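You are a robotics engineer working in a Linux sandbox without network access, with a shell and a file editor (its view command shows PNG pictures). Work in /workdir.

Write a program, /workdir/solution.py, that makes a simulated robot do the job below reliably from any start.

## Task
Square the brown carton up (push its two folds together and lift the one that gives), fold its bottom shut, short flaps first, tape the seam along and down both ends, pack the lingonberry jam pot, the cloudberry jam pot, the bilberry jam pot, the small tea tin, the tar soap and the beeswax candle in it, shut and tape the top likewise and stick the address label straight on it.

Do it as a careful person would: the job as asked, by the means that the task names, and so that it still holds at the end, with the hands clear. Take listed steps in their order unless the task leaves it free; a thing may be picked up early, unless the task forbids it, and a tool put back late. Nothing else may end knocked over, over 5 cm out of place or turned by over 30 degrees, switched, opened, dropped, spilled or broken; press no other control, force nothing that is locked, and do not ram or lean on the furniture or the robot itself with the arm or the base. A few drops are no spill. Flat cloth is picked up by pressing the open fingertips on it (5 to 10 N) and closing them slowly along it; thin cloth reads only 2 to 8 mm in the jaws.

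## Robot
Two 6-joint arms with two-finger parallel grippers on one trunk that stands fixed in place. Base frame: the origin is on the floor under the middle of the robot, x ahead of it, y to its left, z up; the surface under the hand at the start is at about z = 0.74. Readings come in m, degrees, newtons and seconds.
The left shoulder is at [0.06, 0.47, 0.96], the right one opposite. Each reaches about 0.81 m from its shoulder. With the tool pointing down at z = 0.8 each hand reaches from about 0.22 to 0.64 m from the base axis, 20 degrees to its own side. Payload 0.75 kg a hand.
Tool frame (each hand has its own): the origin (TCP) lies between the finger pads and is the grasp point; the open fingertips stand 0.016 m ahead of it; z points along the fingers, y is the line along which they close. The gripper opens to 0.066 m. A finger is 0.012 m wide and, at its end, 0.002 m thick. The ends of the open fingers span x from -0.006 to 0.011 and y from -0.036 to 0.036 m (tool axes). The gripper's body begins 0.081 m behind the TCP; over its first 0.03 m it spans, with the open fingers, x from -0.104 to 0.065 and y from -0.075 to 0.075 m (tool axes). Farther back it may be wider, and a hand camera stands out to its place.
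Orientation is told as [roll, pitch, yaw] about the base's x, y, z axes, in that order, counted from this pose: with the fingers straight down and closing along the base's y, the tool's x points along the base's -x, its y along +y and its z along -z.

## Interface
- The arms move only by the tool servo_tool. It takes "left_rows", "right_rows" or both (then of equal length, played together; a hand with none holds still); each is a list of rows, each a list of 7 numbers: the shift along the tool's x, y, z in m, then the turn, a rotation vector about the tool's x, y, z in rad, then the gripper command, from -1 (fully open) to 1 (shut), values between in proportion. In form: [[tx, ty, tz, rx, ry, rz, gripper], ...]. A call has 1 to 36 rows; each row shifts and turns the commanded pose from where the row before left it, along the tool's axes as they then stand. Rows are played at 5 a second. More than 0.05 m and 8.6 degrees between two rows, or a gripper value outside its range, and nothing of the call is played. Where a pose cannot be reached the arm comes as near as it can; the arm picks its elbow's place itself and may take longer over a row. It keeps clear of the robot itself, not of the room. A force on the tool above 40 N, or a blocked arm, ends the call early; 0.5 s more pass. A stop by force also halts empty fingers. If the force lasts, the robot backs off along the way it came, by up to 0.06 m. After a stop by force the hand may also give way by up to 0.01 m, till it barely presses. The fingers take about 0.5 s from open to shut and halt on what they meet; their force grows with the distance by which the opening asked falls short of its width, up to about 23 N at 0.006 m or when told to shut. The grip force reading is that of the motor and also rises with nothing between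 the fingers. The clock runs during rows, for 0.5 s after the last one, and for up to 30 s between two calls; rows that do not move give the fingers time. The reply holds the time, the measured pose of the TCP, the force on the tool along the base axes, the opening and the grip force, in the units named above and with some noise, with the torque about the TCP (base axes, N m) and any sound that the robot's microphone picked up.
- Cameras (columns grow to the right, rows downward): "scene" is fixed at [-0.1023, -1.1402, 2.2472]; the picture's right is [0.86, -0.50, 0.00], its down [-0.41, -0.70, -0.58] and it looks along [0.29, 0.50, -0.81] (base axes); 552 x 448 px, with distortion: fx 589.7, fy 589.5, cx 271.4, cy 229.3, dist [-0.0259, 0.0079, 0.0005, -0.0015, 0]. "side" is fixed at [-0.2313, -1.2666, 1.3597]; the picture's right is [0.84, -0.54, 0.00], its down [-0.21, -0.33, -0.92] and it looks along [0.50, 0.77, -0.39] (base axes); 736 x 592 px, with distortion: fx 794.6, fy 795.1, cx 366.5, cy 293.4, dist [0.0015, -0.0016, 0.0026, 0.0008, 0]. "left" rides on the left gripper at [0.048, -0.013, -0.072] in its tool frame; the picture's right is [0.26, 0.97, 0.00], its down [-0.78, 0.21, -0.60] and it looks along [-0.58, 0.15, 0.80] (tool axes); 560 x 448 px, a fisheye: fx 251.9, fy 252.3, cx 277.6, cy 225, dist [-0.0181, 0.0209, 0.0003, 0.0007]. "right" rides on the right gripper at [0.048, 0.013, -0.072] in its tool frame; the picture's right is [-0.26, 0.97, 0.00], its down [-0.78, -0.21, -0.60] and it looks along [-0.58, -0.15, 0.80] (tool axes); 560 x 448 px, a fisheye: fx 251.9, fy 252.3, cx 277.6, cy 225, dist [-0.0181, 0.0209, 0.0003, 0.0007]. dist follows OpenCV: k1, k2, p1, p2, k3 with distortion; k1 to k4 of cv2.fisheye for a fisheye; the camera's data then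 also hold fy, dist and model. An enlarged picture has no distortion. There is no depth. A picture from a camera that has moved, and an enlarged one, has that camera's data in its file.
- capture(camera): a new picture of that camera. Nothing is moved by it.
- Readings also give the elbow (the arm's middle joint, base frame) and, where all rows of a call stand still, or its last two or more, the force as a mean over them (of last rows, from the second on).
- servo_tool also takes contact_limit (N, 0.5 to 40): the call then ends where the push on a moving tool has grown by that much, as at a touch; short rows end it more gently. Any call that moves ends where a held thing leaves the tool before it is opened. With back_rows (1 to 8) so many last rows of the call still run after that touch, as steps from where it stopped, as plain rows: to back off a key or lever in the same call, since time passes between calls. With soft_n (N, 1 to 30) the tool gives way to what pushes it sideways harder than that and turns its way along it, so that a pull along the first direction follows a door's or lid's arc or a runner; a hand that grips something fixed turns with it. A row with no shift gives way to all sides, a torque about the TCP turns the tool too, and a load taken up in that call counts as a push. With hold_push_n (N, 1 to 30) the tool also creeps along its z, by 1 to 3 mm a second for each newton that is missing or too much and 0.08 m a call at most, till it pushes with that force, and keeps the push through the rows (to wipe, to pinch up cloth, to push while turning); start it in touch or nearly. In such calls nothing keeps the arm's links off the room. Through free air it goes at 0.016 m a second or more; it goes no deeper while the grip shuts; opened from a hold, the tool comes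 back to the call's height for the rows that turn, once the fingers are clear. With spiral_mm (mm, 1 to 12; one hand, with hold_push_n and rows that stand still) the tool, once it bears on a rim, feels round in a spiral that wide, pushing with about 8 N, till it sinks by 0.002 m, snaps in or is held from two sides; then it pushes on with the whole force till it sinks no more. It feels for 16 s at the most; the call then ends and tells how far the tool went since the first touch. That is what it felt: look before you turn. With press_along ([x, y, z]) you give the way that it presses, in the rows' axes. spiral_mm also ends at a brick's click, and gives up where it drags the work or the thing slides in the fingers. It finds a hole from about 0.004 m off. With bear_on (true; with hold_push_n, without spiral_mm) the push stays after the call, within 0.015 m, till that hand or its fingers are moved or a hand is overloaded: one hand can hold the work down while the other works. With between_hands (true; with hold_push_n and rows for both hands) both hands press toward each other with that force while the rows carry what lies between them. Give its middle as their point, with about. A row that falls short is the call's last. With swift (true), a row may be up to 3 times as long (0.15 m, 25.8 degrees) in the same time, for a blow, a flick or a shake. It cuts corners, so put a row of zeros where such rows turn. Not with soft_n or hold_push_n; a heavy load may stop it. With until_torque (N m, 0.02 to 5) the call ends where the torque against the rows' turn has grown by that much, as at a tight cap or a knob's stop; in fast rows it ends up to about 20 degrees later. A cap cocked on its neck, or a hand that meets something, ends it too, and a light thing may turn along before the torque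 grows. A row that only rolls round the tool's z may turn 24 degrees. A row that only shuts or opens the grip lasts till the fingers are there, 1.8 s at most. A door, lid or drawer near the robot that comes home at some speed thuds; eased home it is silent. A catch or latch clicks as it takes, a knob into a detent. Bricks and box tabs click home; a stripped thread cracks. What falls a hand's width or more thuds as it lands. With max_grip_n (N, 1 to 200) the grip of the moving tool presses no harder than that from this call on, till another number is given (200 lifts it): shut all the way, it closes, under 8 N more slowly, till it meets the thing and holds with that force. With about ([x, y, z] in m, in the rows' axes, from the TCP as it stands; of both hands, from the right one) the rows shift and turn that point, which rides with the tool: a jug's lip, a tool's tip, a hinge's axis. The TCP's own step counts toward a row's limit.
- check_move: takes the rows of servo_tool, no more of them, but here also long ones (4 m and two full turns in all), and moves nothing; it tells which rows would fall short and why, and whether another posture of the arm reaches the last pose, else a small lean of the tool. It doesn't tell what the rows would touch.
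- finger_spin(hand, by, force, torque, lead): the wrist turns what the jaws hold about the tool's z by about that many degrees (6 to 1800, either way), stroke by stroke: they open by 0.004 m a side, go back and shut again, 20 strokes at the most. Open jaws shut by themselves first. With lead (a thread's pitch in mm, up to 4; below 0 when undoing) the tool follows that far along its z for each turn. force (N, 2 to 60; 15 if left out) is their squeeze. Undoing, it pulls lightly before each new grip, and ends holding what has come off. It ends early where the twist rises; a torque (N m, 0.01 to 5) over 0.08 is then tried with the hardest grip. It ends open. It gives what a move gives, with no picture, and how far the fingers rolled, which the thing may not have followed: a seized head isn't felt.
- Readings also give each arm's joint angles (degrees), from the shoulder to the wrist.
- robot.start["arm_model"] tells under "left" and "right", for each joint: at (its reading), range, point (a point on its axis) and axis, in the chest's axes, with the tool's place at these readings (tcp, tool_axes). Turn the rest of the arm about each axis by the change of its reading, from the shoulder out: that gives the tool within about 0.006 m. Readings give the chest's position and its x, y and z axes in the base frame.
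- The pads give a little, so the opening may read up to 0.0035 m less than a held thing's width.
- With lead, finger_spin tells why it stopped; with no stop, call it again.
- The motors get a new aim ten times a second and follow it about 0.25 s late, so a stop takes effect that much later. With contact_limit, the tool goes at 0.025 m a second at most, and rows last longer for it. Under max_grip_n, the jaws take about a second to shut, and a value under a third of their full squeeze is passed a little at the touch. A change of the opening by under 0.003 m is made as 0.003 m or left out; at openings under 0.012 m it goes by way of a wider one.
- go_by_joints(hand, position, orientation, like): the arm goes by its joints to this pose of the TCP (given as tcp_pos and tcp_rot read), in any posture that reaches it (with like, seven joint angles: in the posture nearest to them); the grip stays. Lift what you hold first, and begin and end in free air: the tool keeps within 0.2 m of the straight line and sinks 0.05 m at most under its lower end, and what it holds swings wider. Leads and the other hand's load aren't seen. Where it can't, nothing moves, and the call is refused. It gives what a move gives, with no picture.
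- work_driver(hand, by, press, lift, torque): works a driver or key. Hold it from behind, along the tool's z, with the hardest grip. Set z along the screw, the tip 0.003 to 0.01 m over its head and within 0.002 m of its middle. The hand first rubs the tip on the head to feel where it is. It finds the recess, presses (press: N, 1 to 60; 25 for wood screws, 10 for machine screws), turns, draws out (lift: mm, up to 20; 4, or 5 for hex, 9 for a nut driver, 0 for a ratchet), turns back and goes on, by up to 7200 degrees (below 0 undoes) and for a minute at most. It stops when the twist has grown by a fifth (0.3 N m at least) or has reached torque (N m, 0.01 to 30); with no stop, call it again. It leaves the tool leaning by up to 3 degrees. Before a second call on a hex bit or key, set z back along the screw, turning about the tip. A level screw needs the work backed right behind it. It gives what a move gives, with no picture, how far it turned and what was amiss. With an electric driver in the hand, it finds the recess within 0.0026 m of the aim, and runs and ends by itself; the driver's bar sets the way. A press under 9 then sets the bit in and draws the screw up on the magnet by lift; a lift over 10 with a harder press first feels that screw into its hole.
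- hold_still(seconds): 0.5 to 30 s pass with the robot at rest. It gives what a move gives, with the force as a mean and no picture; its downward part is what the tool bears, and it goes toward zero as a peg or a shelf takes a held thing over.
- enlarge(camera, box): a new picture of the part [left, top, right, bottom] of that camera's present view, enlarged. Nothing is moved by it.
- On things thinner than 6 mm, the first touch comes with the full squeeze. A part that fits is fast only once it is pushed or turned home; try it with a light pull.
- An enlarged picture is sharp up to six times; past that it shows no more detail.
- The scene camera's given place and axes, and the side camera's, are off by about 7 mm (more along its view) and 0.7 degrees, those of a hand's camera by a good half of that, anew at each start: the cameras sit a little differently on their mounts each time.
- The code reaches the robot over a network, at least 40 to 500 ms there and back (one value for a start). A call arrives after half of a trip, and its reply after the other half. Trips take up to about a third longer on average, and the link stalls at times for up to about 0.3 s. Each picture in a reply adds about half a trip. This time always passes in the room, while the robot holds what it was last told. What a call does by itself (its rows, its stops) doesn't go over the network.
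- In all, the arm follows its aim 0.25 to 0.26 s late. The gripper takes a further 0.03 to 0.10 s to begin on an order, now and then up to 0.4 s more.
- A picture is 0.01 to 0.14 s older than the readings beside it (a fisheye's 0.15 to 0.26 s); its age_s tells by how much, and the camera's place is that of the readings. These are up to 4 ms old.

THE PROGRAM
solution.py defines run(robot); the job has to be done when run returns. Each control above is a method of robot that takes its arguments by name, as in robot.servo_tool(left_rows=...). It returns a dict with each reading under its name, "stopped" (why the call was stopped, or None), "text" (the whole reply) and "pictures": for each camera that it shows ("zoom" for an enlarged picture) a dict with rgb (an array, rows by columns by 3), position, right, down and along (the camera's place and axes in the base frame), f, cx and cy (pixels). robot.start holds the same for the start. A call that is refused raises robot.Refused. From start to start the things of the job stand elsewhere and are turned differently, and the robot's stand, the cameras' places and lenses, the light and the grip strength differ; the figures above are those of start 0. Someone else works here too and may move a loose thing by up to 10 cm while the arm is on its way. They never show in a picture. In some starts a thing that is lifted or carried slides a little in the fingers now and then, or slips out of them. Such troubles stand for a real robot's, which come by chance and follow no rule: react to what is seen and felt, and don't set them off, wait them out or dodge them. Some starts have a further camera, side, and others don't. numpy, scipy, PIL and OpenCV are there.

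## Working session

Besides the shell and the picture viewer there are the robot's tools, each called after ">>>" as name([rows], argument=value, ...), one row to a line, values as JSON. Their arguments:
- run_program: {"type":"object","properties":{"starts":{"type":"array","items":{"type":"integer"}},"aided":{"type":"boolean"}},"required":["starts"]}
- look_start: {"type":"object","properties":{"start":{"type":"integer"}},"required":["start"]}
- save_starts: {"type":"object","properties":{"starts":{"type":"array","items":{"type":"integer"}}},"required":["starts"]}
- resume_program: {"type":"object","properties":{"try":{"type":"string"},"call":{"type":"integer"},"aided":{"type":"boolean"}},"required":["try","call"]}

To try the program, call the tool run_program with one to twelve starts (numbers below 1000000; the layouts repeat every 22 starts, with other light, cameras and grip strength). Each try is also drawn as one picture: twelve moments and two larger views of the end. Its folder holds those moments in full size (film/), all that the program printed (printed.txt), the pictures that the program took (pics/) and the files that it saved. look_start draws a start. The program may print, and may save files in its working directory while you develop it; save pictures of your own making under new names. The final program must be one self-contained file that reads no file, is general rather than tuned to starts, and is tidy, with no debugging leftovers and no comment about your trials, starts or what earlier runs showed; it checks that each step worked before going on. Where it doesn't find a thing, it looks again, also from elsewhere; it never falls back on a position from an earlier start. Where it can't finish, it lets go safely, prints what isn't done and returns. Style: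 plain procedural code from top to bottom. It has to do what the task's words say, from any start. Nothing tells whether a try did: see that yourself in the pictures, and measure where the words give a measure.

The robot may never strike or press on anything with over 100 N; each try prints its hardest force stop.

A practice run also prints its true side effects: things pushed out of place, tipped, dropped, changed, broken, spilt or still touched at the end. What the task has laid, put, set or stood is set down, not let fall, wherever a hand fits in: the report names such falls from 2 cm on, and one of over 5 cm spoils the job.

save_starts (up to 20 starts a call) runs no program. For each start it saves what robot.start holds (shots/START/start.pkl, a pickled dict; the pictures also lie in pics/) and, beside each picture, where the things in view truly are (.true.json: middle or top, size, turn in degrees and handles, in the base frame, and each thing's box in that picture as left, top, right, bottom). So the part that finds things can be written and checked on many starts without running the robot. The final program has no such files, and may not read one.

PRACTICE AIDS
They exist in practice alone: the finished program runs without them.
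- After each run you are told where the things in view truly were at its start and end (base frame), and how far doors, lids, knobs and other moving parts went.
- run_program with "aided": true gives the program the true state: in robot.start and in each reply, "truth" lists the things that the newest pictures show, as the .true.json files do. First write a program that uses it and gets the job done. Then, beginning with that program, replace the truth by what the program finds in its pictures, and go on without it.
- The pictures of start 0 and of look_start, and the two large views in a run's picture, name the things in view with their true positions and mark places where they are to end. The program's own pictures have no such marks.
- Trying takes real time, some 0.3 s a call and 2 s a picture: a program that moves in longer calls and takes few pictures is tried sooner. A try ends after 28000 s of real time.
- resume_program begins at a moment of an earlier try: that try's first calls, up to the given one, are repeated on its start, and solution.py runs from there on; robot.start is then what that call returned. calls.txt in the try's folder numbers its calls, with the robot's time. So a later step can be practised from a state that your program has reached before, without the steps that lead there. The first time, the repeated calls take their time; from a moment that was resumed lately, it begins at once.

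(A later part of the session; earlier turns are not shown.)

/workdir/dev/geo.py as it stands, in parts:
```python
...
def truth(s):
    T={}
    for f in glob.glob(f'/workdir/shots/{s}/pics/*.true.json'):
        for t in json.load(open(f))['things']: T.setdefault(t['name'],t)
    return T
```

```bash
cd /workdir; for f in dev/e_overfold.py dev/e_hold.py dev/e_close.py dev/e_flip.py dev/geo.py dev/coll.py dev/tv.py dev/last.sh; do echo "#### $f"; cat $f; done
```

```text
#### dev/e_overfold.py
def run(robot):
    begin(robot)
    O,ex,ey=carton(); az=np.degrees(np.arctan2(ex[1],ex[0]))
    def ang(pic=True):
        snap(O+0.07*Z,0.45,['side']); print(S['r']['t'],{k:t['now'] for k,t in S['T'].items() if 'now' in t and 'wall' in k},S['T']['brown carton'].get('centre'),S['T']['brown carton']['yaw'],S['T']['brown carton'].get('tilt'))
    B=O+0.105*ex+0.002*Z
    def vb(th,pre=0.,off=0*Z):
        t=np.radians(th); r=np.cos(t)*ex+np.sin(t)*Z
        C=B+(0.15-pre)*r+0.003*Z+0.001*ex
        R=down(az+180,-np.interp(th,[30,70,90,125,150],[0,15,38,38,25]),az+180)
        return C+0.009*R[:,0]+off,R,-1.
    for a in (35,90,120,150): print(ik('right',*vb(a)[:2]))
    move(right=[vb(32,0,0.04*ex+0.05*Z),vb(32,0,0.02*ex)],v=0.1)
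    move(right=[vb(a,0.003) for a in range(35,86,5)],v=0.06); show('left'); ang()
    move(right=[vb(90,0.010),vb(94,0.016)],v=0.06); show('left'); ang()
    go('left',S['left'][0]-0.15*ex+0.06*Z,v=0.1); ang()
    move(right=[vb(a,0.014) for a in range(95,121,5)],v=0.06); ang()
    move(right=[vb(a,0.010) for a in range(125,151,5)],v=0.06,hold=10); ang()
    move(right=[vb(a,0.002) for a in range(145,80,-10)]+[vb(85,0,0.02*Z+0.02*ex),vb(70,0,0.03*Z+0.05*ex)],v=0.06); ang()
#### dev/e_hold.py
def run(robot):
    begin(robot)
    O,ex,ey=carton()
    K=O+0.155*Z+0.008*ex
    R=frame(ey,-Z)
    p=K-0.052*ey
    c=vec(0.385,-0.08,TABLE); e=turn(Z,-10)@X; f=np.cross(Z,e)
    q=c-0.077*f+0.175*Z; Rd=frame(-Z,f)
    p0=S['right'][0]
    w=[(p0+0.06*Z,)]+swing_ways('right',p-0.12*ey+0.07*Z,R,start=(p0+0.06*Z,S['right'][1]))+[(p-0.11*ey,R)]
    move(right=w,v=0.12,quiet=True); fix('right',p-0.11*ey)
    d=S['right'][0]-(p-0.11*ey)
    go('right',p+d,v=0.08,quiet=True)
    go('right',g=1.,hold=5,quiet=True)
    move(right=[(p+0.1*Z,),(q+0.09*Z-0.06*Y,frame(-Z,-ey)),(q+0.04*Z,Rd)],v=0.08,w=30,quiet=True)
    go('right',q-0.004*Z,v=0.04,quiet=True)
    go('right',g=-0.2,hold=4,quiet=True); go('right',q+0.125*Z); P=c+0.17*Z; ang(P)
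    c,e,f=boxpose(c,e,f); print(c,e); o=0.012*f
    Hn=c-0.107*e+0.168*Z; Hf=c+0.107*e+0.168*Z; Hl=c+0.0765*f+0.172*Z; Hr=c-0.0765*f+0.172*Z
    def far(ws,**k): move(right=[far_pose(Hf+o,-e,*w) for w in ws],**k)
    go('right',S['right'][0]+0.03*Z,g=-1.,quiet=True)
    def lp(a,l): return long_pose(Hl+np.interp(a,[45,90],[0.075,0.03])*e,-f,a,l,yaw=np.interp(a,[45,90],[2,12]))
    p,R,g=lp(0,0.06)
    go('left',S['left'][0]+0.18*Z,None,1.,quiet=True)
    swing('left',p+0.08*f,R,quiet=True)
    swing('right',*far_pose(Hf+o,-e,0,0.06),quiet=True)
    far([(0,0.015)],quiet=True)
    far([(a,-0.007) for a in (0,10,20,30,40,50,60,70,80,90,100)],v=0.04,quiet=True); ang(P)
    far([(80,0),(60,0.005),(55,0.06)],v=0.06,quiet=True)
    w=lambda a,l:near_pose(Hn+o,e,a,l)
    move(right=[w(0,0.05),w(0,0.015)],quiet=True)
    move(right=[w(a,-0.007) for a in (0,10,20,30,40,50,60,70)],v=0.04); ang(P)
    def hold(ws,**k): move(right=[hold_pose(Hf+o,-e,*w) for w in ws],**k)
    hold([(55,0.02),(55,0)],v=0.04); ang(P)
    hold([(70,-0.003),(80,-0.005),(90,-0.005)],v=0.04); ang(P,0.35)
    T=S['T']
    if 'DRY' not in globals() and min(t['now'] for k,t in T.items() if k in('left bottom flap','right bottom flap'))<85: return
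    def left(ws,**k): move(left=[lp(*w) for w in ws],**k)
    left([(0,0.06),(0,0.015)],quiet=True)
    left([(a,-0.007) for a in (0,10,20,30,35)],v=0.03); ang(P,0.35,cams=('side','scene'))
    go('right',S['right'][0]+0.04*Z-0.008*f,v=0.05); ang(P,0.35)
    go('right',S['right'][0]+0.09*Z-0.025*f,v=0.1,quiet=True)
    go('right',S['right'][0]+0.03*Z-0.12*f,None,1.,v=0.15,quiet=True)
    left([(a,-0.007) for a in (40,50,60)],v=0.03); ang(P,0.35)
#### dev/e_close.py
def run(robot):
    begin(robot)
    c,e,f=boxpose(); P=c+0.17*Z; print(c,e)
    Hl=c+0.0765*f+0.172*Z; Hr=c-0.0765*f+0.172*Z
    def left(ws,**k): move(left=[tip_pose(Hl-0.06*e,-f,a,l,yaw=10) for a,l in ws],**k)
    left([(45,0.06),(45,0.012)],quiet=True)
    left([(a,-0.004) for a in (45,60,75,90)]+[(90,-0.012)],v=0.04); ang(P,0.35)
    def right(ws,**k): move(right=[long_pose(Hr+0.06*e,f,a,l,over=0.025) for a,l in ws],**k)
    swing('right',*long_pose(Hr+0.06*e,f,0,0.06,over=0.025),quiet=True)
    right([(0,0.015)],quiet=True)
    right([(a,-0.007) for a in (0,10,20,30,40,50,60,70,80,90)],v=0.04); ang(P,0.35)
    def both(hs,**k): move(left=[both_pose(c+0.172*Z-0.065*e,f,h,10,over=0.02) for h in hs],**k)
    left([(90,0.04)],quiet=True); both([0.04,0.015],quiet=True); both([-0.015],v=0.04); ang(P,0.35)
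    go('right',S['right'][0]+0.06*Z,quiet=True); go('right',S['right'][0]-0.15*f+0.03*Z,None,-1.,quiet=True); ang(P,0.35,cams=('side','scene'))
    q=vec(0.505,-0.51,0.769); G=turn(Z,-11); p=q+G@GP; R=G@GR0
    swing('right',p+0.12*Z,R); go('right',p+0.04*Z,quiet=True); d=p+0.04*Z-read('right')[0]; go('right',p+d,v=0.08)
    go('right',g=1.,hold=5)
    go('right',p+0.1*Z,v=0.05,quiet=True); go('right',p+0.22*Z,G@GR,quiet=True); snap(q+0.2*Z,0.5); gun()
#### dev/e_flip.py
def run(robot):
    begin(robot)
    c=vec(0.3585,-0.056,0.857); e=turn(Z,1)@X; f=np.cross(Z,e); P=c+0.03*Z-0.06*Y
    B={h:[np.zeros(3),np.zeros(3)] for h in HANDS}
    def pose(h,out,d,th):
        s=1 if h=='left' else -1
        R=turn(f,th)@aim(azim(-s*f),6*np.cos(np.radians(th)),180); return c+d+s*(0.0785+out)*f-R@vec(0.002,0,0.016),R,float(s)
    def both(ws,trim=0.8,**k):
        W={h:[pose(h,w[i],w[2],w[3]) for w in ws] for i,h in enumerate(HANDS)}
        r=move(**{h:[(p+B[h][0],Rot.from_rotvec(B[h][1]).as_matrix()@R,g) for p,R,g in W[h]] for h in HANDS},quiet=True,**k)
        for h in HANDS:
            p,R=read(h); dp=W[h][-1][0]-p; dr=rotvec(W[h][-1][1]@R.T)
            print('  ',S['n'],h[0],(-dp*1000).round(),np.degrees(-dr).round(1),np.round(S['r'][h+'_force']),end='')
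            if ws[-1][0]<0 or ws[-1][1]<0: dp=dp-f*(dp@f)
            B[h][0]+=trim*dp; B[h][1]+=trim*dr
        print()
        if r['stopped']: raise SystemExit
    o=0*Z
    go('left',S['left'][0]+0.08*Z,quiet=True)
    jump('left',vec(0.352,0.171,0.95),down(0)); pickplace('left',(0.352,0.171),(0.42,0.29),down(0)); go('left',S['left'][0]+0.12*Z,quiet=True)
    jump('left',*pose('left',0.05,0.12*Z,0)[:2],flip=True); jump('right',*pose('right',0.06,0.08*Z,0)[:2],flip=True)
    both([(0.02,0.03,0.03*Z,0),(0.015,0.02,o,0)])
    both([(0.015,-0.008,o,0)],v=0.03,trim=0)
    q=(-0.002,-0.022)
    both([q+(o,0)],v=0.03); ang(P,0.5)
    up=0.10*Z
    both([q+(up,0)],v=0.06); up=up-0.08*f
    both([q+(up,0)],v=0.06); ang(P,0.5)
    for t0 in (0,45,90,135):
        both([q+(up,t0+th) for th in (15,30,45)],w=30); ang(P,0.5)
    both([q+(up,th) for th in (195,205,190,180)],w=30); ang(P,0.5)
    dn=up-0.147*Z
    both([q+(dn+0.03*Z,180)],v=0.06); both([q+(dn,180)],v=0.04,trim=0); ang(P,0.5)
    for h in HANDS: B[h][0]*=vec(0.5,1,0.5)
    both([(0.02,0.015,dn,180)],v=0.04,trim=0); both([(0.05,0.05,dn+0.03*Z,180),(0.07,0.07,dn+0.16*Z,180)]); ang(P,0.5,('side','scene'))
#### dev/geo.py
import numpy as np, cv2, json, glob, pickle
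from scipy.spatial.transform import Rotation as Rot
def cam_axes(p): return np.array([p['right'],p['down'],p['along']],float)
def project(p,X):
    d=(np.atleast_2d(X)-np.array(p['position']))@cam_axes(p).T
    fy=p.get('fy',p['f'])
    if p.get('model')=='fisheye':
        r=np.hypot(d[:,0],d[:,1])+1e-12; th=np.arctan2(r,d[:,2]); k=p['dist']
        td=th*(1+k[0]*th**2+k[1]*th**4+k[2]*th**6+k[3]*th**8)
        x,y=d[:,0]*td/r,d[:,1]*td/r
    else:
        x,y=d[:,0]/d[:,2],d[:,1]/d[:,2]
        if p.get('model')=='radial':
            k=p['dist']; r2=x*x+y*y; s=1+k[0]*r2+k[1]*r2*r2
            x,y=x*s+2*k[2]*x*y+k[3]*(r2+2*x*x), y*s+k[2]*(r2+2*y*y)+2*k[3]*x*y
    return np.c_[p['cx']+p['f']*x,p['cy']+fy*y]
def rays(p,uv):
    uv=np.atleast_2d(uv).astype(float)
    x=(uv[:,0]-p['cx'])/p['f']; y=(uv[:,1]-p['cy'])/p.get('fy',p['f'])
    if p.get('model')=='fisheye':
        td=np.hypot(x,y)+1e-12; th=td.copy(); k=p['dist']
        for _ in range(8): th=td/(1+k[0]*th**2+k[1]*th**4+k[2]*th**6+k[3]*th**8)
        d=np.c_[x/td*np.sin(th),y/td*np.sin(th),np.cos(th)]
    else:
        if p.get('model')=='radial':
            k=p['dist']; x0,y0=x,y
            for _ in range(6):
                r2=x*x+y*y; s=1+k[0]*r2+k[1]*r2*r2
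                x,y=(x0-2*k[2]*x*y-k[3]*(r2+2*x*x))/s,(y0-k[2]*(r2+2*y*y)-2*k[3]*x*y)/s
        d=np.c_[x,y,np.ones_like(x)]; d/=np.linalg.norm(d,axis=1)[:,None]
    return d@cam_axes(p)
def on_plane(p,uv,z):
    d=rays(p,uv); o=np.array(p['position'])
    return o+d*((z-o[2])/d[:,2])[:,None]
def topview(p,x0,x1,y0,y1,z,res):
    xs=np.arange(x1,x0,-res); ys=np.arange(y1,y0,-res)
    X,Y=np.meshgrid(xs,ys,indexing='ij')
    uv=project(p,np.c_[X.ravel(),Y.ravel(),np.full(X.size,z)]).reshape(X.shape+(2,)).astype(np.float32)
    return cv2.remap(p['rgb'],uv[...,0],uv[...,1],cv2.INTER_LINEAR)
def load(f):
    p=json.load(open(f[:-4]+'.json')); p['rgb']=cv2.imread(f)[...,::-1].copy(); return p
def truth(s):
    T={}
    for f in glob.glob(f'/workdir/shots/{s}/pics/*.true.json'):
        for t in json.load(open(f))['things']: T.setdefault(t['name'],t)
    return T
#### dev/coll.py
import numpy as np
def blk(x0,x1,y0,y1,z0,z1,s=.005):
    g=np.stack(np.meshgrid(*[np.linspace(a,b,max(2,int(abs(b-a)/s)+1)) for a,b in((x0,x1),(y0,y1),(z0,z1))],indexing='ij'),-1)
    m=np.ones(g.shape[:3],bool); m[1:-1,1:-1,1:-1]=False; return g[m]
def parts(gap,h='right'):
    f=[]
    for z in np.arange(.016,-.069,-.004):
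        x0,x1,y0,y1=[np.interp(-z,[-.016,.047,.068],v) for v in([-.004,-.025,-.02],[.008,.028,.02],[0,.005,.006],[.003,.029,.027])]
        for s in(1,-1): f.append(blk(x0,x1,s*(gap/2+y0),s*(gap/2+y1),z,z))
    f=np.vstack(f); c=.013 if h=='right' else -.013
    return dict(tip=f[f[:,2]>0],finger=f[f[:,2]<=0],rail=blk(-.035,.027,-.075,.075,-.068,-.1),cube=blk(.04,.064,c-.01,c+.01,-.066,-.088),
      dummy=np.vstack([blk(-.112,-.085,-.023,.023,-.095,-.125),blk(-.085,-.04,-.023,.023,-.11,-.135)]),body=np.vstack([blk(-.04,.014,-.025,.025,-.1,-.135),blk(-.024,.024,-.024,.024,-.135,-.23)]))
def panel(o,u,v,lu,lv,t=.002): return (o,np.c_[u,v,np.cross(u,v)],np.array([lu,lv,t]))
def box(c,e,zt,ang):
    Z=np.array([0,0,1.]); f=np.cross(Z,e); P={}
    for k,n,d,w,dz in(('near',e,.107,.0715,-.004),('far',-e,.107,.0715,-.004),('left',-f,.0765,.105,0),('right',f,.0765,.105,0)):
        H=np.array([c[0],c[1],zt+dz])-d*n; a=np.radians(ang.get(k,0)); u=np.cos(a)*Z+np.sin(a)*n; v=np.cross(Z,n)
        P[k]=panel(H+.0375*u,u,v,.0375,w); P[k+'W']=panel(H-.085*Z,Z,v,.085,w+.003)
    return P
def dist(X,p):
    d=np.abs((X-p[0])@p[1])-p[2]; return (np.linalg.norm(np.maximum(d,0),axis=1)+np.minimum(d.max(1),0)).min()
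def cloud(pose,h):
    p,R,g=pose; return {k:X@R.T+p for k,X in parts((1-g)/2*.066,h).items()}
def report(pose,h,P,lim=.012):
    return ' '.join(f'{k}-{n}:{d*1000:.0f}' for k,X in cloud(pose,h).items() for n,q in P.items() for d in[dist(X,q)] if d<lim)
def hands(a,b):
    from scipy.spatial import cKDTree
    A,B=cloud(a,'left'),cloud(b,'right'); return min((round(cKDTree(X).query(Y)[0].min(),3),k,n) for k,X in A.items() for n,Y in B.items())
#### dev/tv.py
import sys,numpy as np,cv2; sys.path.insert(0,'/workdir/dev'); import geo
ims=[]
for s in map(int,sys.argv[2:]):
    p=geo.load(f'/workdir/shots/{s}/pics/000_scene.png'); z=float(sys.argv[1])
    a=geo.topview(p,0.1,0.8,-0.95,0.5,z,0.003)[...,::-1].copy()
    for x in (0.2,0.3,0.4,0.5,0.6,0.7): cv2.line(a,(0,int((0.8-x)/0.003)),(8,int((0.8-x)/0.003)),(255,255,0))
    for y in np.arange(-0.9,0.5,0.1): cv2.line(a,(int((0.5-y)/0.003),0),(int((0.5-y)/0.003),14 if abs(y)<0.01 else 6),(255,255,0))
    cv2.putText(a,str(s),(12,25),0,0.7,(0,255,0),2); ims.append(a)
while len(ims)%4: ims.append(ims[0]*0)
cv2.imwrite('/workdir/v/a.png',np.vstack([np.hstack(ims[i:i+4]) for i in range(0,len(ims),4)]))
#### dev/last.sh
#!/bin/bash
# montage of my pictures of the newest run: last.sh cols scale [pattern]
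d=$(ls -d /workdir/runs/* | tail -1); python3 /workdir/dev/mont.py /workdir/v/a.png $1 $2 $(ls $d/p[0-9]*${3}*.png); echo $d
```

```bash
cd /workdir; ls runs; for r in 013 018 052 060 061; do echo "#### $r"; sed -n '/^def run/,$p' runs/${r}*/solution.py; done
```

```text
003_start0
004_start0
005_start11
006_start11
007_start11
008_start11
009_start11
010_start11
011_start11
012_start11
013_start11
014_start11
015_start11
016_start11
017_start11
018_start11
019_start11
020_start11
021_start11
022_start11
023_start11
024_start11
025_start11
026_start11
027_start11
028_start11
029_start11
030_start11
031_start11
032_start11
033_start11
034_start11
035_start11
036_start11
037_start11
038_start11
039_start11
040_start11
041_start11
042_start11
043_start11
044_start11
045_start11
046_start11
047_start11
048_start11
049_start11
050_start11
051_start11
052_start11
053_start11
054_start11
055_start11
056_start11
057_start11
058_start11
059_start11
060_start11
061_start11
062_start11
063_start11
064_start11
065_start11
066_start11
067_start11
068_start11
069_start11
#### 013
def run(robot):
    begin(robot)
    O,ex,ey=carton(); az=np.degrees(np.arctan2(ex[1],ex[0]))
    A=O-0.107*ex
    RL=down(az,46,az)
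    pl=A-0.012*ex-0.02*ey+0.011*Z-0.016*RL[:,2]
    move(left=[(read('left')[0]+0.02*Z-0.01*ex,),(pl+0.02*Z-0.005*ex,RL),(pl,),(pl+0.008*ex,)],v=0.06)
    def arc(th,out=0.):
        t=np.radians(th); c=vec(0.21+0.15*np.cos(t),0.15*np.sin(t)); e=np.arctan2(c[1],c[0])+np.radians(2); r=np.hypot(*c)+out
        R=down(az+180,20-np.degrees(e),az+180)
        return A+r*(np.cos(e)*ex+np.sin(e)*Z)-0.01*ey+0.009*R[:,0]-0.002*Z,R
    p,R=arc(12,0.03)
    move(right=[(p+0.04*Z,R),(p,)],v=0.06)
    move(right=[arc(a,-0.006) for a in range(14,61,9)],v=0.06); snap(O+0.07*Z,0.4,['side']); angles()
    move(right=[arc(a,-0.006) for a in range(70,91,5)],v=0.06,hold=3); show('left'); snap(O+0.07*Z,0.4,['side']); angles()
    move(right=[arc(a,o) for a,o in ((80,0),(70,0),(60,0.003),(50,0.01),(45,0.03))],v=0.06,hold=5); snap(O+0.07*Z,0.4,['side']); angles()
#### 018
def run(robot):
    begin(robot)
    O,ex,ey=carton(); az=np.degrees(np.arctan2(ex[1],ex[0]))
    def ang(pic=True):
        snap(O+0.07*Z,0.45,['side']); print(S['r']['t'],{k:t['now'] for k,t in S['T'].items() if 'now' in t and 'wall' in k},S['T']['brown carton'].get('centre'),S['T']['brown carton']['yaw'],S['T']['brown carton'].get('tilt'))
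    B=O+0.105*ex+0.002*Z
    def vb(th,pre=0.,off=0*Z):
        t=np.radians(th); r=np.cos(t)*ex+np.sin(t)*Z
        C=B+(0.15-pre)*r+0.003*Z+0.001*ex
        R=down(az+180,-np.interp(th,[30,70,90,125,150],[0,15,38,38,25]),az+180)
        return C+0.009*R[:,0]+off,R,-1.
    for a in (35,90,120,150): print(ik('right',*vb(a)[:2]))
    move(right=[vb(32,0,0.04*ex+0.05*Z),vb(32,0,0.02*ex)],v=0.1)
    move(right=[vb(a,0.003) for a in range(35,86,5)],v=0.06); show('left'); ang()
    move(right=[vb(90,0.010),vb(94,0.016)],v=0.06); show('left'); ang()
    go('left',S['left'][0]-0.15*ex+0.06*Z,v=0.1); ang()
    move(right=[vb(a,0.014) for a in range(95,121,5)],v=0.06); ang()
    move(right=[vb(a,0.010) for a in range(125,151,5)],v=0.06,hold=10); ang()
    move(right=[vb(a,0.002) for a in range(145,80,-10)]+[vb(85,0,0.02*Z+0.02*ex),vb(70,0,0.03*Z+0.05*ex)],v=0.06); ang()
#### 052
def run(robot):
    begin(robot)
    c=vec(0.365,-0.0635,0.914); e=turn(Z,-4)@X; f=np.cross(Z,e); S.pop('off',None); T=Tape(c,e)
    def look(a=0.09,cams=('side',),s=0.2): snap(c+a*e,s,cams); gun(); print('  at',(T.B.T@(roller()-c)*1000).round())
    q=vec(0.505,-0.51,0.769); G=turn(Z,-11); p=q+G@GP
    for d in (0,2,-2,4,-4,6,-6):
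        R=turn(Z,d)@G@GR0; js=[ikf('right',p+h*Z,R)[1][5] for h in (0,0.06,0.12,0.2)]
        print(d,np.round(js))
        if max(np.abs(js))<172 and min(js)*max(js)>0: break
    jump('right',p+0.12*Z,R); go('right',p+0.04*Z,quiet=True); d=p+0.04*Z-read('right')[0]; go('right',p+d,v=0.08); snap(q,0.4)
    go('right',g=1.,hold=5)
    go('right',p+0.1*Z,v=0.05,quiet=True); go('right',p+0.2*Z,quiet=True); snap(q+0.2*Z,0.5); gun()
    swing('right',*gunpose(c+0.06*e-0.25*f+0.02*Z,-e,10),w=30); snap(c-0.25*f+0.1*Z,0.5); gun()
    T.to(0.07,0.06,10,(0,0,0),v=0.12); T.to(0.07,0.05,10,n=2); look(cams=('side','scene'),s=0.4)
    call('capture',camera='right'); call('capture',camera='left')
#### 060
def run(robot):
    begin(robot)
    c=vec(0.365,-0.0635,0.914); e=turn(Z,-4)@X; f=np.cross(Z,e); T=Tape(c,e)
    def look(a=0.11,cams=('side',),s=0.13): snap(c+a*e+0.0*Z,s,cams); gun(); return T.true()
    print(ik('right',*gunpose(c+0.14*e-0.02*Z,-e,20)[:2]))
    go('left',S['left'][0]-0.012*Z,quiet=True); show('left')
    T.to(0.135,0.03,20,n=2); y=look()
    y=-y
    T.to(0.135,-0.012,20,y=y,n=2); look()
    for a in (0.122,0.116,0.110,0.104,0.098):
        T.to(a,-0.012,20,y=y,n=2); look()
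    T.to(0.105,0.002,15,y=y); look()
    T.to(0.10,0.012,10,(0,1,0),y=y); look()
    T.roll((0,-1),[(0.01-T.at()[0],0,10)],v=0.04,N=4); look(0.06,('side','scene'),0.2)
#### 061
def run(robot):
    begin(robot)
    c=vec(0.359,-0.0585,0.914); e=turn(Z,0)@X; f=np.cross(Z,e); T=Tape(c,e)
    def look(a=-0.11,cams=('side',),s=0.15): snap(c+a*e+0.0*Z,s,cams); gun(); return T.true()
    def both(hs,over,**k): move(left=[both_pose(c-0.002*Z-0.04*e,f,h,10,over=over) for h in hs],**k)
    go('left',S['left'][0]+0.07*Z,quiet=True); both([0.04,0.012],-0.052,quiet=True); both([-0.025],-0.052,v=0.04)
    T.roll((0,-1),[(-0.105-T.at()[0],0,10)],v=0.04,N=3); y=-0.004
    T.to(-0.105,0.05,10,(0,0,0),y=y); T.to(-0.135,0.03,62,y=y); T.to(-0.14,0.01,62,y=y); y-=look()
    T.to(-0.138,-0.016,62,y=y,n=2); look()
    for a in (-0.120,-0.110,-0.102):
        T.to(a,-0.018,62,y=y,n=2); look()
    T.to(-0.12,-0.035,62,y=y); 
    T.to(-0.122,-0.04,35,(0,0,0),y=y); look()
    T.to(-0.15,-0.03,25,(0,0,0)); T.to(-0.15,0.06,15,(0,0,0)); look()
    go('left',S['left'][0]+0.07*Z,quiet=True); go('left',S['left'][0]+0.1*f,quiet=True)
    T.to(-0.1,0.06,10,(0,0,0),y=-0.25,v=0.12)
    q=vec(0.505,-0.51,0.769); G=turn(Z,-11); p=q+G@GP
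    R=turn(Z,-6)@G@down(180,15,0); print([ik("right",p+h*Z,R) for h in (0,0.06,0.16)])
    swing('right',p+0.16*Z,R,w=30); snap(q+0.1*Z,0.5); gun()
    go('right',p+0.06*Z,v=0.05); snap(q+0.05*Z,0.5); gun()
    go('right',p+0.01*Z,v=0.05); snap(q+0.05*Z,0.5); gun()
    go('right',g=-1.,hold=4); go('right',p+0.12*Z); snap(q+0.05*Z,0.5); print(S['T'].get('red tape gun'))
```

View /workdir/start0/pics/000_side.png

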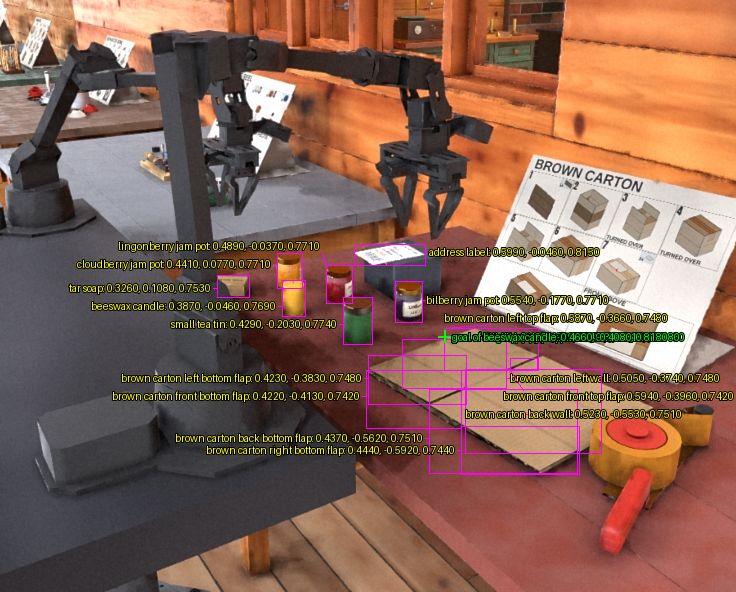

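```bash
cd /workdir; python3 dev/tv.py 0.76 0 1 2 3 4 5 6 7 8 9 10 11; python3 - <<'E'
import sys; sys.path.insert(0,'dev'); import geo,json
T=geo.truth(11)
for k,t in T.items(): print(json.dumps(t)[:330])
E
```

```text
{"name": "brown carton", "centre": [0.463, -0.125, 0.742], "size": [0.21, 0.096, 0.004], "yaw": -96.0, "tilt": 0, "foot_top_z": [0.74, 0.743]}
{"name": "lingonberry jam pot", "centre": [0.582, 0.04, 0.771], "size": [0.048, 0.048, 0.063], "yaw": -177.0, "tilt": 0, "foot_top_z": [0.74, 0.803], "box": [360, 275, 392, 323]}
{"name": "brown carton inside", "top": [0.422, -0.121, 0.818], "size": [0.198, 0.138], "yaw": -96.0}
{"name": "cloudberry jam pot", "centre": [0.36, 0.078, 0.771], "size": [0.048, 0.048, 0.063], "yaw": 178.0, "tilt": 0, "foot_top_z": [0.74, 0.803], "box": [209, 290, 245, 342]}
{"name": "bilberry jam pot", "centre": [0.352, 0.171, 0.771], "size": [0.048, 0.048, 0.063], "yaw": 70.0, "tilt": 0, "foot_top_z": [0.74, 0.803], "box": [187, 273, 219, 321]}
{"name": "small tea tin", "centre": [0.45, 0.185, 0.774], "size": [0.05, 0.05, 0.068], "yaw": -1.0, "tilt": 0, "foot_top_z": [0.74, 0.808], "box": [244, 259, 278, 308]}
{"name": "tar soap", "centre": [0.494, 0.282, 0.753], "size": [0.066, 0.044, 0.026], "yaw": -86.0, "tilt": 0, "foot_top_z": [0.74, 0.766], "box": [276, 265, 286, 286]}
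{"name": "beeswax candle", "centre": [0.452, 0.042, 0.769], "size": [0.042, 0.042, 0.058], "yaw": -46.0, "tilt": 0, "foot_top_z": [0.74, 0.798], "box": [281, 291, 311, 339]}
{"name": "address label", "centre": [0.625, 0.159, 0.815], "size": [0.076, 0.114, 0.0], "yaw": -93.0, "tilt": 0, "foot_top_z": [0.814, 0.816], "box": [325, 238, 405, 259]}
{"name": "brown carton left bottom flap", "centre": [0.384, -0.087, 0.748], "handles": [[0.352, -0.108, 0.749]], "moves": "turns", "axis": [-0.1, -0.99, 0.03], "pivot": [0.422, -0.091, 0.748], "now": 0.0, "shut_open": [90.0, 0.0], "box": [243, 348, 332, 405]}
{"name": "brown carton front bottom flap", "centre": [0.378, -0.117, 0.742], "handles": [[0.351, -0.08, 0.742]], "moves": "turns", "axis": [0.1, 1.0, 0.0], "pivot": [0.416, -0.12, 0.742], "now": 0.0, "shut_open": [90.0, 0.0], "box": [240, 359, 327, 438]}
{"name": "brown carton left wall", "centre": [0.466, -0.095, 0.748], "moves": "turns", "axis": [-1.0, 0.1, 0.0], "pivot": [0.459, -0.17, 0.749], "now": 2.0, "shut_open": [90.0, 0.0], "box": [297, 336, 401, 392]}
{"name": "brown carton back bottom flap", "centre": [0.363, -0.266, 0.751], "handles": [[0.33, -0.297, 0.751]], "moves": "turns", "axis": [-0.1, -1.0, 0.0], "pivot": [0.401, -0.269, 0.751], "now": 0.0, "shut_open": [90.0, 0.0], "box": [268, 393, 402, 514]}
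{"name": "brown carton right bottom flap", "centre": [0.364, -0.296, 0.744], "handles": [[0.336, -0.269, 0.744]], "moves": "turns", "axis": [0.1, 0.99, -0.03], "pivot": [0.402, -0.3, 0.744], "now": -0.0, "shut_open": [90.0, 0.0], "box": [327, 495, 406, 518]}
{"name": "brown carton back wall", "centre": [0.449, -0.274, 0.751], "moves": "turns", "axis": [-1.0, 0.1, 0.0], "pivot": [0.438, -0.379, 0.749], "now": 178.0, "shut_open": [90.0, 0.0], "box": [329, 378, 497, 496]}
{"name": "brown carton right wall", "centre": [0.446, -0.304, 0.744], "moves": "turns", "axis": [-1.0, 0.1, 0.0], "pivot": [0.453, -0.23, 0.743], "now": 2.0, "shut_open": [90.0, 0.0], "box": [406, 474, 493, 499]}
```

View /workdir/v/a.png

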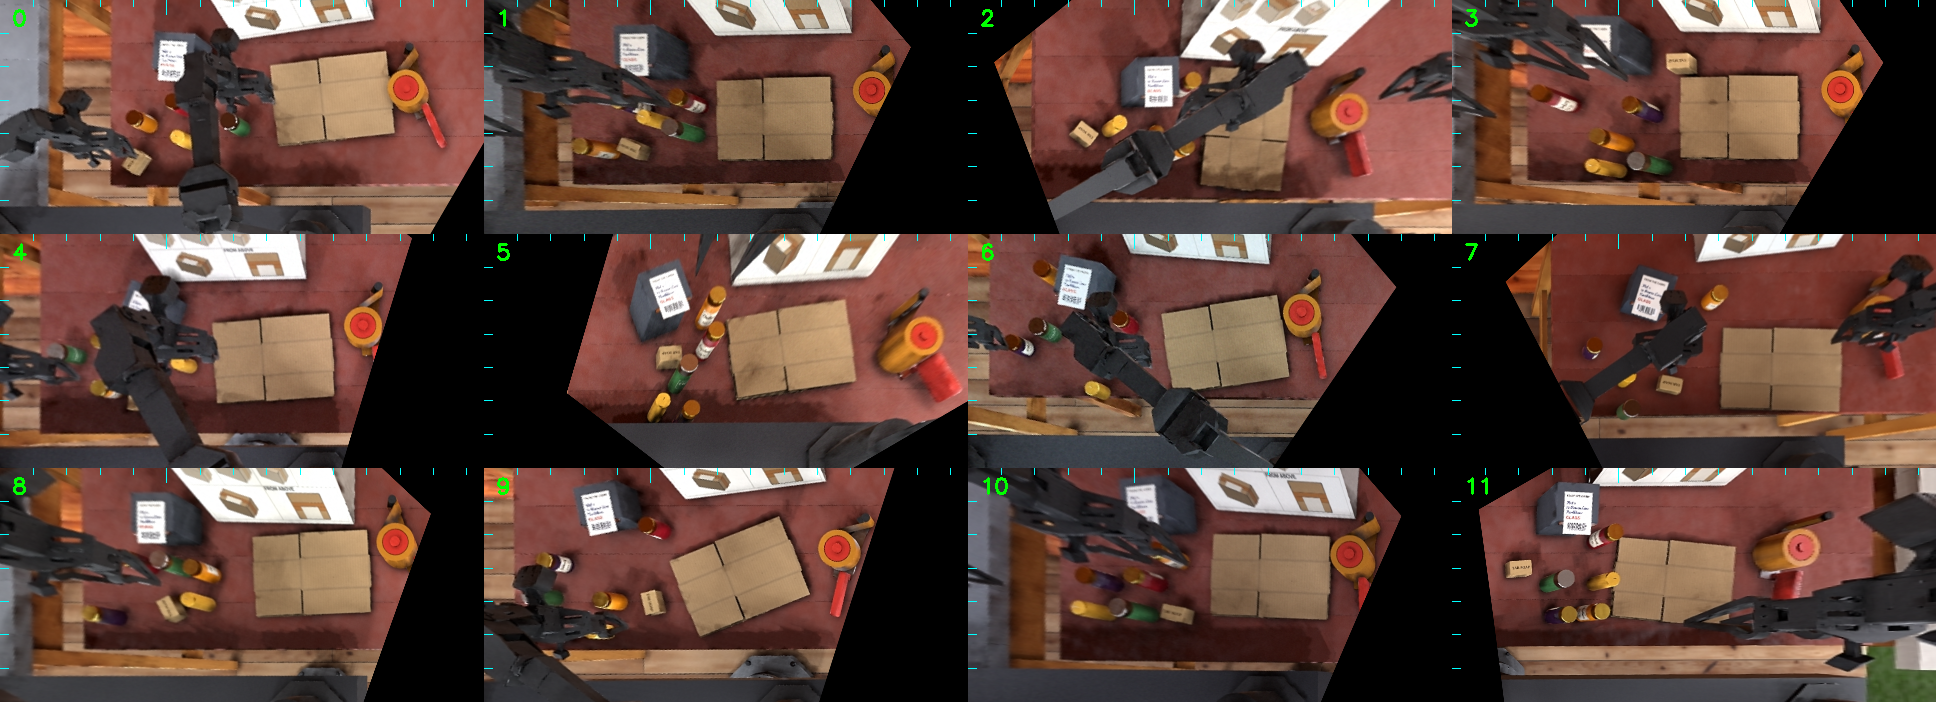

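```bash
cd /workdir; cat dev/tab.py dev/tab2.py; python3 - <<'E'
import sys; sys.path.insert(0,'dev'); import geo,json,numpy as np
for s in range(22):
    T=geo.truth(s); 
    if s+22<40:
        T2=geo.truth(s+22)
        for k,v in T2.items(): T.setdefault(k,v)
    c=T['brown carton']; L=T.get('address label'); g=T.get('red tape gun')
    print(s,'F',c['centre'][:2],c['yaw'],'lab',L and (L['centre'][:2],L['yaw']),'gun',g and (g['centre'][:2],g['yaw']),' '.join('%s(%.2f,%.2f)'%(k[:4],*T[k]['centre'][:2]) for k in T if any(w in k for w in('pot','tin','soap','candle'))))
E
```

```text
import json,glob,pickle,numpy as np
for s in range(40):
    T={}
    for f in glob.glob(f'shots/{s}/pics/*.true.json'):
        for t in json.load(open(f))['things']: T.setdefault(t['name'],t)
    d=pickle.load(open(f'shots/{s}/start.pkl','rb'))
    ins=T.get('brown carton inside')
    sh=d['arm_model']['right']['point'][1], d['arm_model']['left']['point'][1], d['chest position']
    print(s, ins and (ins['top'],ins['size'],ins['yaw']), 'lab',T.get('address label',{}).get('centre'),T.get('address label',{}).get('yaw'), sh, np.round(d['pictures']['scene']['position'],2), np.round(d['pictures']['side']['position'],2))
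names=set()
for s in range(40):
    for f in glob.glob(f'shots/{s}/pics/*.true.json'):
        for t in json.load(open(f))['things']: names.add(t['name'])
print(names)
import json,glob,pickle,numpy as np
for nm in ('red tape gun','label feeder','brown carton','brown carton right wall','brown carton back top flap'):
  for s in range(40):
    T={}
    for f in glob.glob(f'shots/{s}/pics/*.true.json'):
        for t in json.load(open(f))['things']: T.setdefault(t['name'],t)
    if nm in T and (s<22 or nm!='brown carton'):
        t=dict(T[nm]); t.pop('box',None); t.pop('name')
        print(s,nm,t)
0 F [0.508, -0.404] -84.0 lab ([0.599, -0.046], -94.0) gun None ling(0.49,-0.04) clou(0.44,0.08) bilb(0.55,-0.18) smal(0.43,-0.20) tar (0.33,0.11) bees(0.39,-0.05)
1 F [0.45, -0.275] -90.0 lab ([0.605, -0.02], -90.0) gun None ling(0.50,-0.12) clou(0.36,0.16) bilb(0.49,0.05) smal(0.41,-0.10) tar (0.36,0.08) bees(0.44,-0.01)
2 F [0.341, -0.328] -5.0 lab ([0.51, -0.022], -89.0) gun ([0.414, -0.603], 14.0) ling(0.54,-0.13) clou(0.34,-0.11) bilb(0.38,-0.03) smal(0.30,0.04) tar (0.40,0.16) bees(0.41,0.08)
3 F [0.45, -0.275] -90.0 lab ([0.605, -0.02], -90.0) gun None ling(0.49,0.16) clou(0.37,-0.00) bilb(0.46,-0.09) smal(0.30,-0.12) tar (0.61,-0.18) bees(0.29,0.02)
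4 F [0.429, -0.24] -86.0 lab ([0.545, 0.032], -110.0) gun None ling(0.43,0.05) clou(0.34,0.16) bilb(0.48,0.16) smal(0.45,0.28) tar (0.31,0.09) bees(0.41,-0.06)
5 F [0.456, -0.353] -82.0 lab ([0.544, -0.024], -70.0) gun None ling(0.46,-0.16) clou(0.56,-0.17) bilb(0.24,-0.09) smal(0.36,-0.08) tar (0.44,-0.06) bees(0.27,-0.01)
6 F [0.454, -0.194] -81.0 lab ([0.601, 0.139], -101.0) gun None ling(0.52,0.02) clou(0.66,0.25) bilb(0.45,0.33) smal(0.49,0.25) tar (0.50,0.16) bees(0.32,0.10)
7 F [0.394, -0.416] -92.0 lab ([0.582, -0.068], -108.0) gun None ling(0.47,-0.20) clou(0.60,-0.28) bilb(0.45,0.09) smal(0.27,-0.02) tar (0.35,-0.15) bees(0.36,-0.01)Traceback (most recent call last):
  File "<stdin>", line 7, in <module>
KeyError: 'brown carton'
```

```bash
cd /workdir; python3 dev/tv.py 0.76 12 13 14 15 16 17 18 19 20 21 22 33; cat runs/069*/printed.txt | tail -30; ls runs/069*; ls runs/069*/film
```

```text
  grip 0.0471 29.9
[264] l p [0.318 0.042 0.789] e [-5  3 -6] [ 0.6  0.5 -0.4] F [-3  3  4] gap 0.0471 j [ 54  31 107  47  19 -69]
lingonberry jam pot [0.311 0.038 0.771]
[272] r p [0.311 0.038 0.799] e [ 1 -3 -5] [-0.8  0.3 -0.3] F [-3 -7  4] gap 0.0471 j [ 61  48  66   9  58 -43]
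  grip 0.0471 30.1
[276] r p [ 0.401 -0.155  0.82 ] e [-1 -4 -4] [-0.6  0.5 -0.7] F [-1  0  3] gap 0.0468 j [ 52  30  98 -29  50 153]
lingonberry jam pot (array([ 0.069, -0.05 ,  0.039]), 0) [0.333, -0.053, 0.79]
[285] l p [0.451 0.185 0.796] e [-1  1 -2] [ 0.2  0.3 -0.2] F [ 5 -3  8] gap 0.0477 j [36 38 84  0 58 36]
  grip 0.0474 29.3
[289] l p [0.324 0.027 0.819] e [  3 -16  25] [-3.6 -1.7 -0.2] F [ 2 -5 23] gap 0.0474 j [ 59  39  78   0  59 -21]
small tea tin [0.33  0.039 0.774]
[297] r p [0.329 0.038 0.805] e [ 0 -1 -3] [-0.7  0.3 -0.3] F [-1 -3  4] gap 0.048 j [ 60  49  63   9  60 -44]
  grip 0.048 29.7
[301] r p [ 0.307 -0.169  0.825] e [ 0  1 -2] [-0.4  0.2 -0.1] F [0 1 3] gap 0.048 j [ 49  34  89   3  80 126]
small tea tin (array([-0.075, -0.043,  0.041]), 0) [0.333, -0.053, 0.79]
[310] l p [0.418 0.294 0.791] e [-3  1 -4] [ 0.3  0.7 -0.3] F [-4  1  5] gap 0.0477 j [ 26  27 108   0  46  26]
  grip 0.0477 30.1
[314] l p [0.324 0.024 0.817] e [  5 -21  31] [-4.7 -2.2 -0.5] F [ 2 -6 28] gap 0.0471 j [ 59  39  79   1  57 -22]
bilberry jam pot [0.341 0.018 0.771]
[322] r p [0.338 0.032 0.821] e [ 0 15 29] [ 3.1 -1.4  0.4] F [ 0  2 27] gap 0.0 j [ 58  45  68  10  55 -48]
  grip 0.0 23.7
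[326] r p [ 0.391 -0.088  0.821] e [ 2 -3 -1] [-0.4  0.3 -0.3] F [1 1 4] gap 0.0 j [ 50  29 100  -7  29 -46]
bilberry jam pot (array([0.031, 0.15 , 0.031]), 0) [0.331, -0.061, 0.79]
[335] l p [0.417 0.371 0.79 ] e [-2 -1  0] [ 0.   0.2 -0.2] F [ 3 -1  8] gap 0.0474 j [ 16  23 115   0  42  15]
  grip 0.0474 30.1
  !! ['stopped in row 5 (left hand): the force on the tool passed its limit at 54 N (the readings are from after the stop); the commanded pose is now the measured one']
[339] l p [0.327 0.029 0.821] e [0 0 0] [0. 0. 0.] F [-3  4 13] gap 0.0468 j [ 59  38  80  -1  57 -21]
  !! ['heard: thud, thud']
cloudberry jam pot [0.556 0.356 0.024]
   BAD track right reach 0.557..0.931 min [ 53  31  13  -7  81 -42] max [56 64 57  8 99 36]
calls.txt
film
film.png
p267_side.json
p267_side.png
p278_scene.json
p278_scene.png
p281_right.json
p281_right.png
p292_side.json
p292_side.png
p303_scene.json
p303_scene.png
p306_right.json
p306_right.png
p317_side.json
p317_side.png
p328_scene.json
p328_scene.png
p331_right.json
p331_right.png
p342_side.json
p342_side.png
pics
printed.txt
solution.py
state.pk
00_397s.png
01_418s.png
02_418s.png
03_444s.png
04_468s.png
05_468s.png
06_494s.png
07_494s.png
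08_522s.png
09_551s.png
10_551s.png
11_568s.png
```

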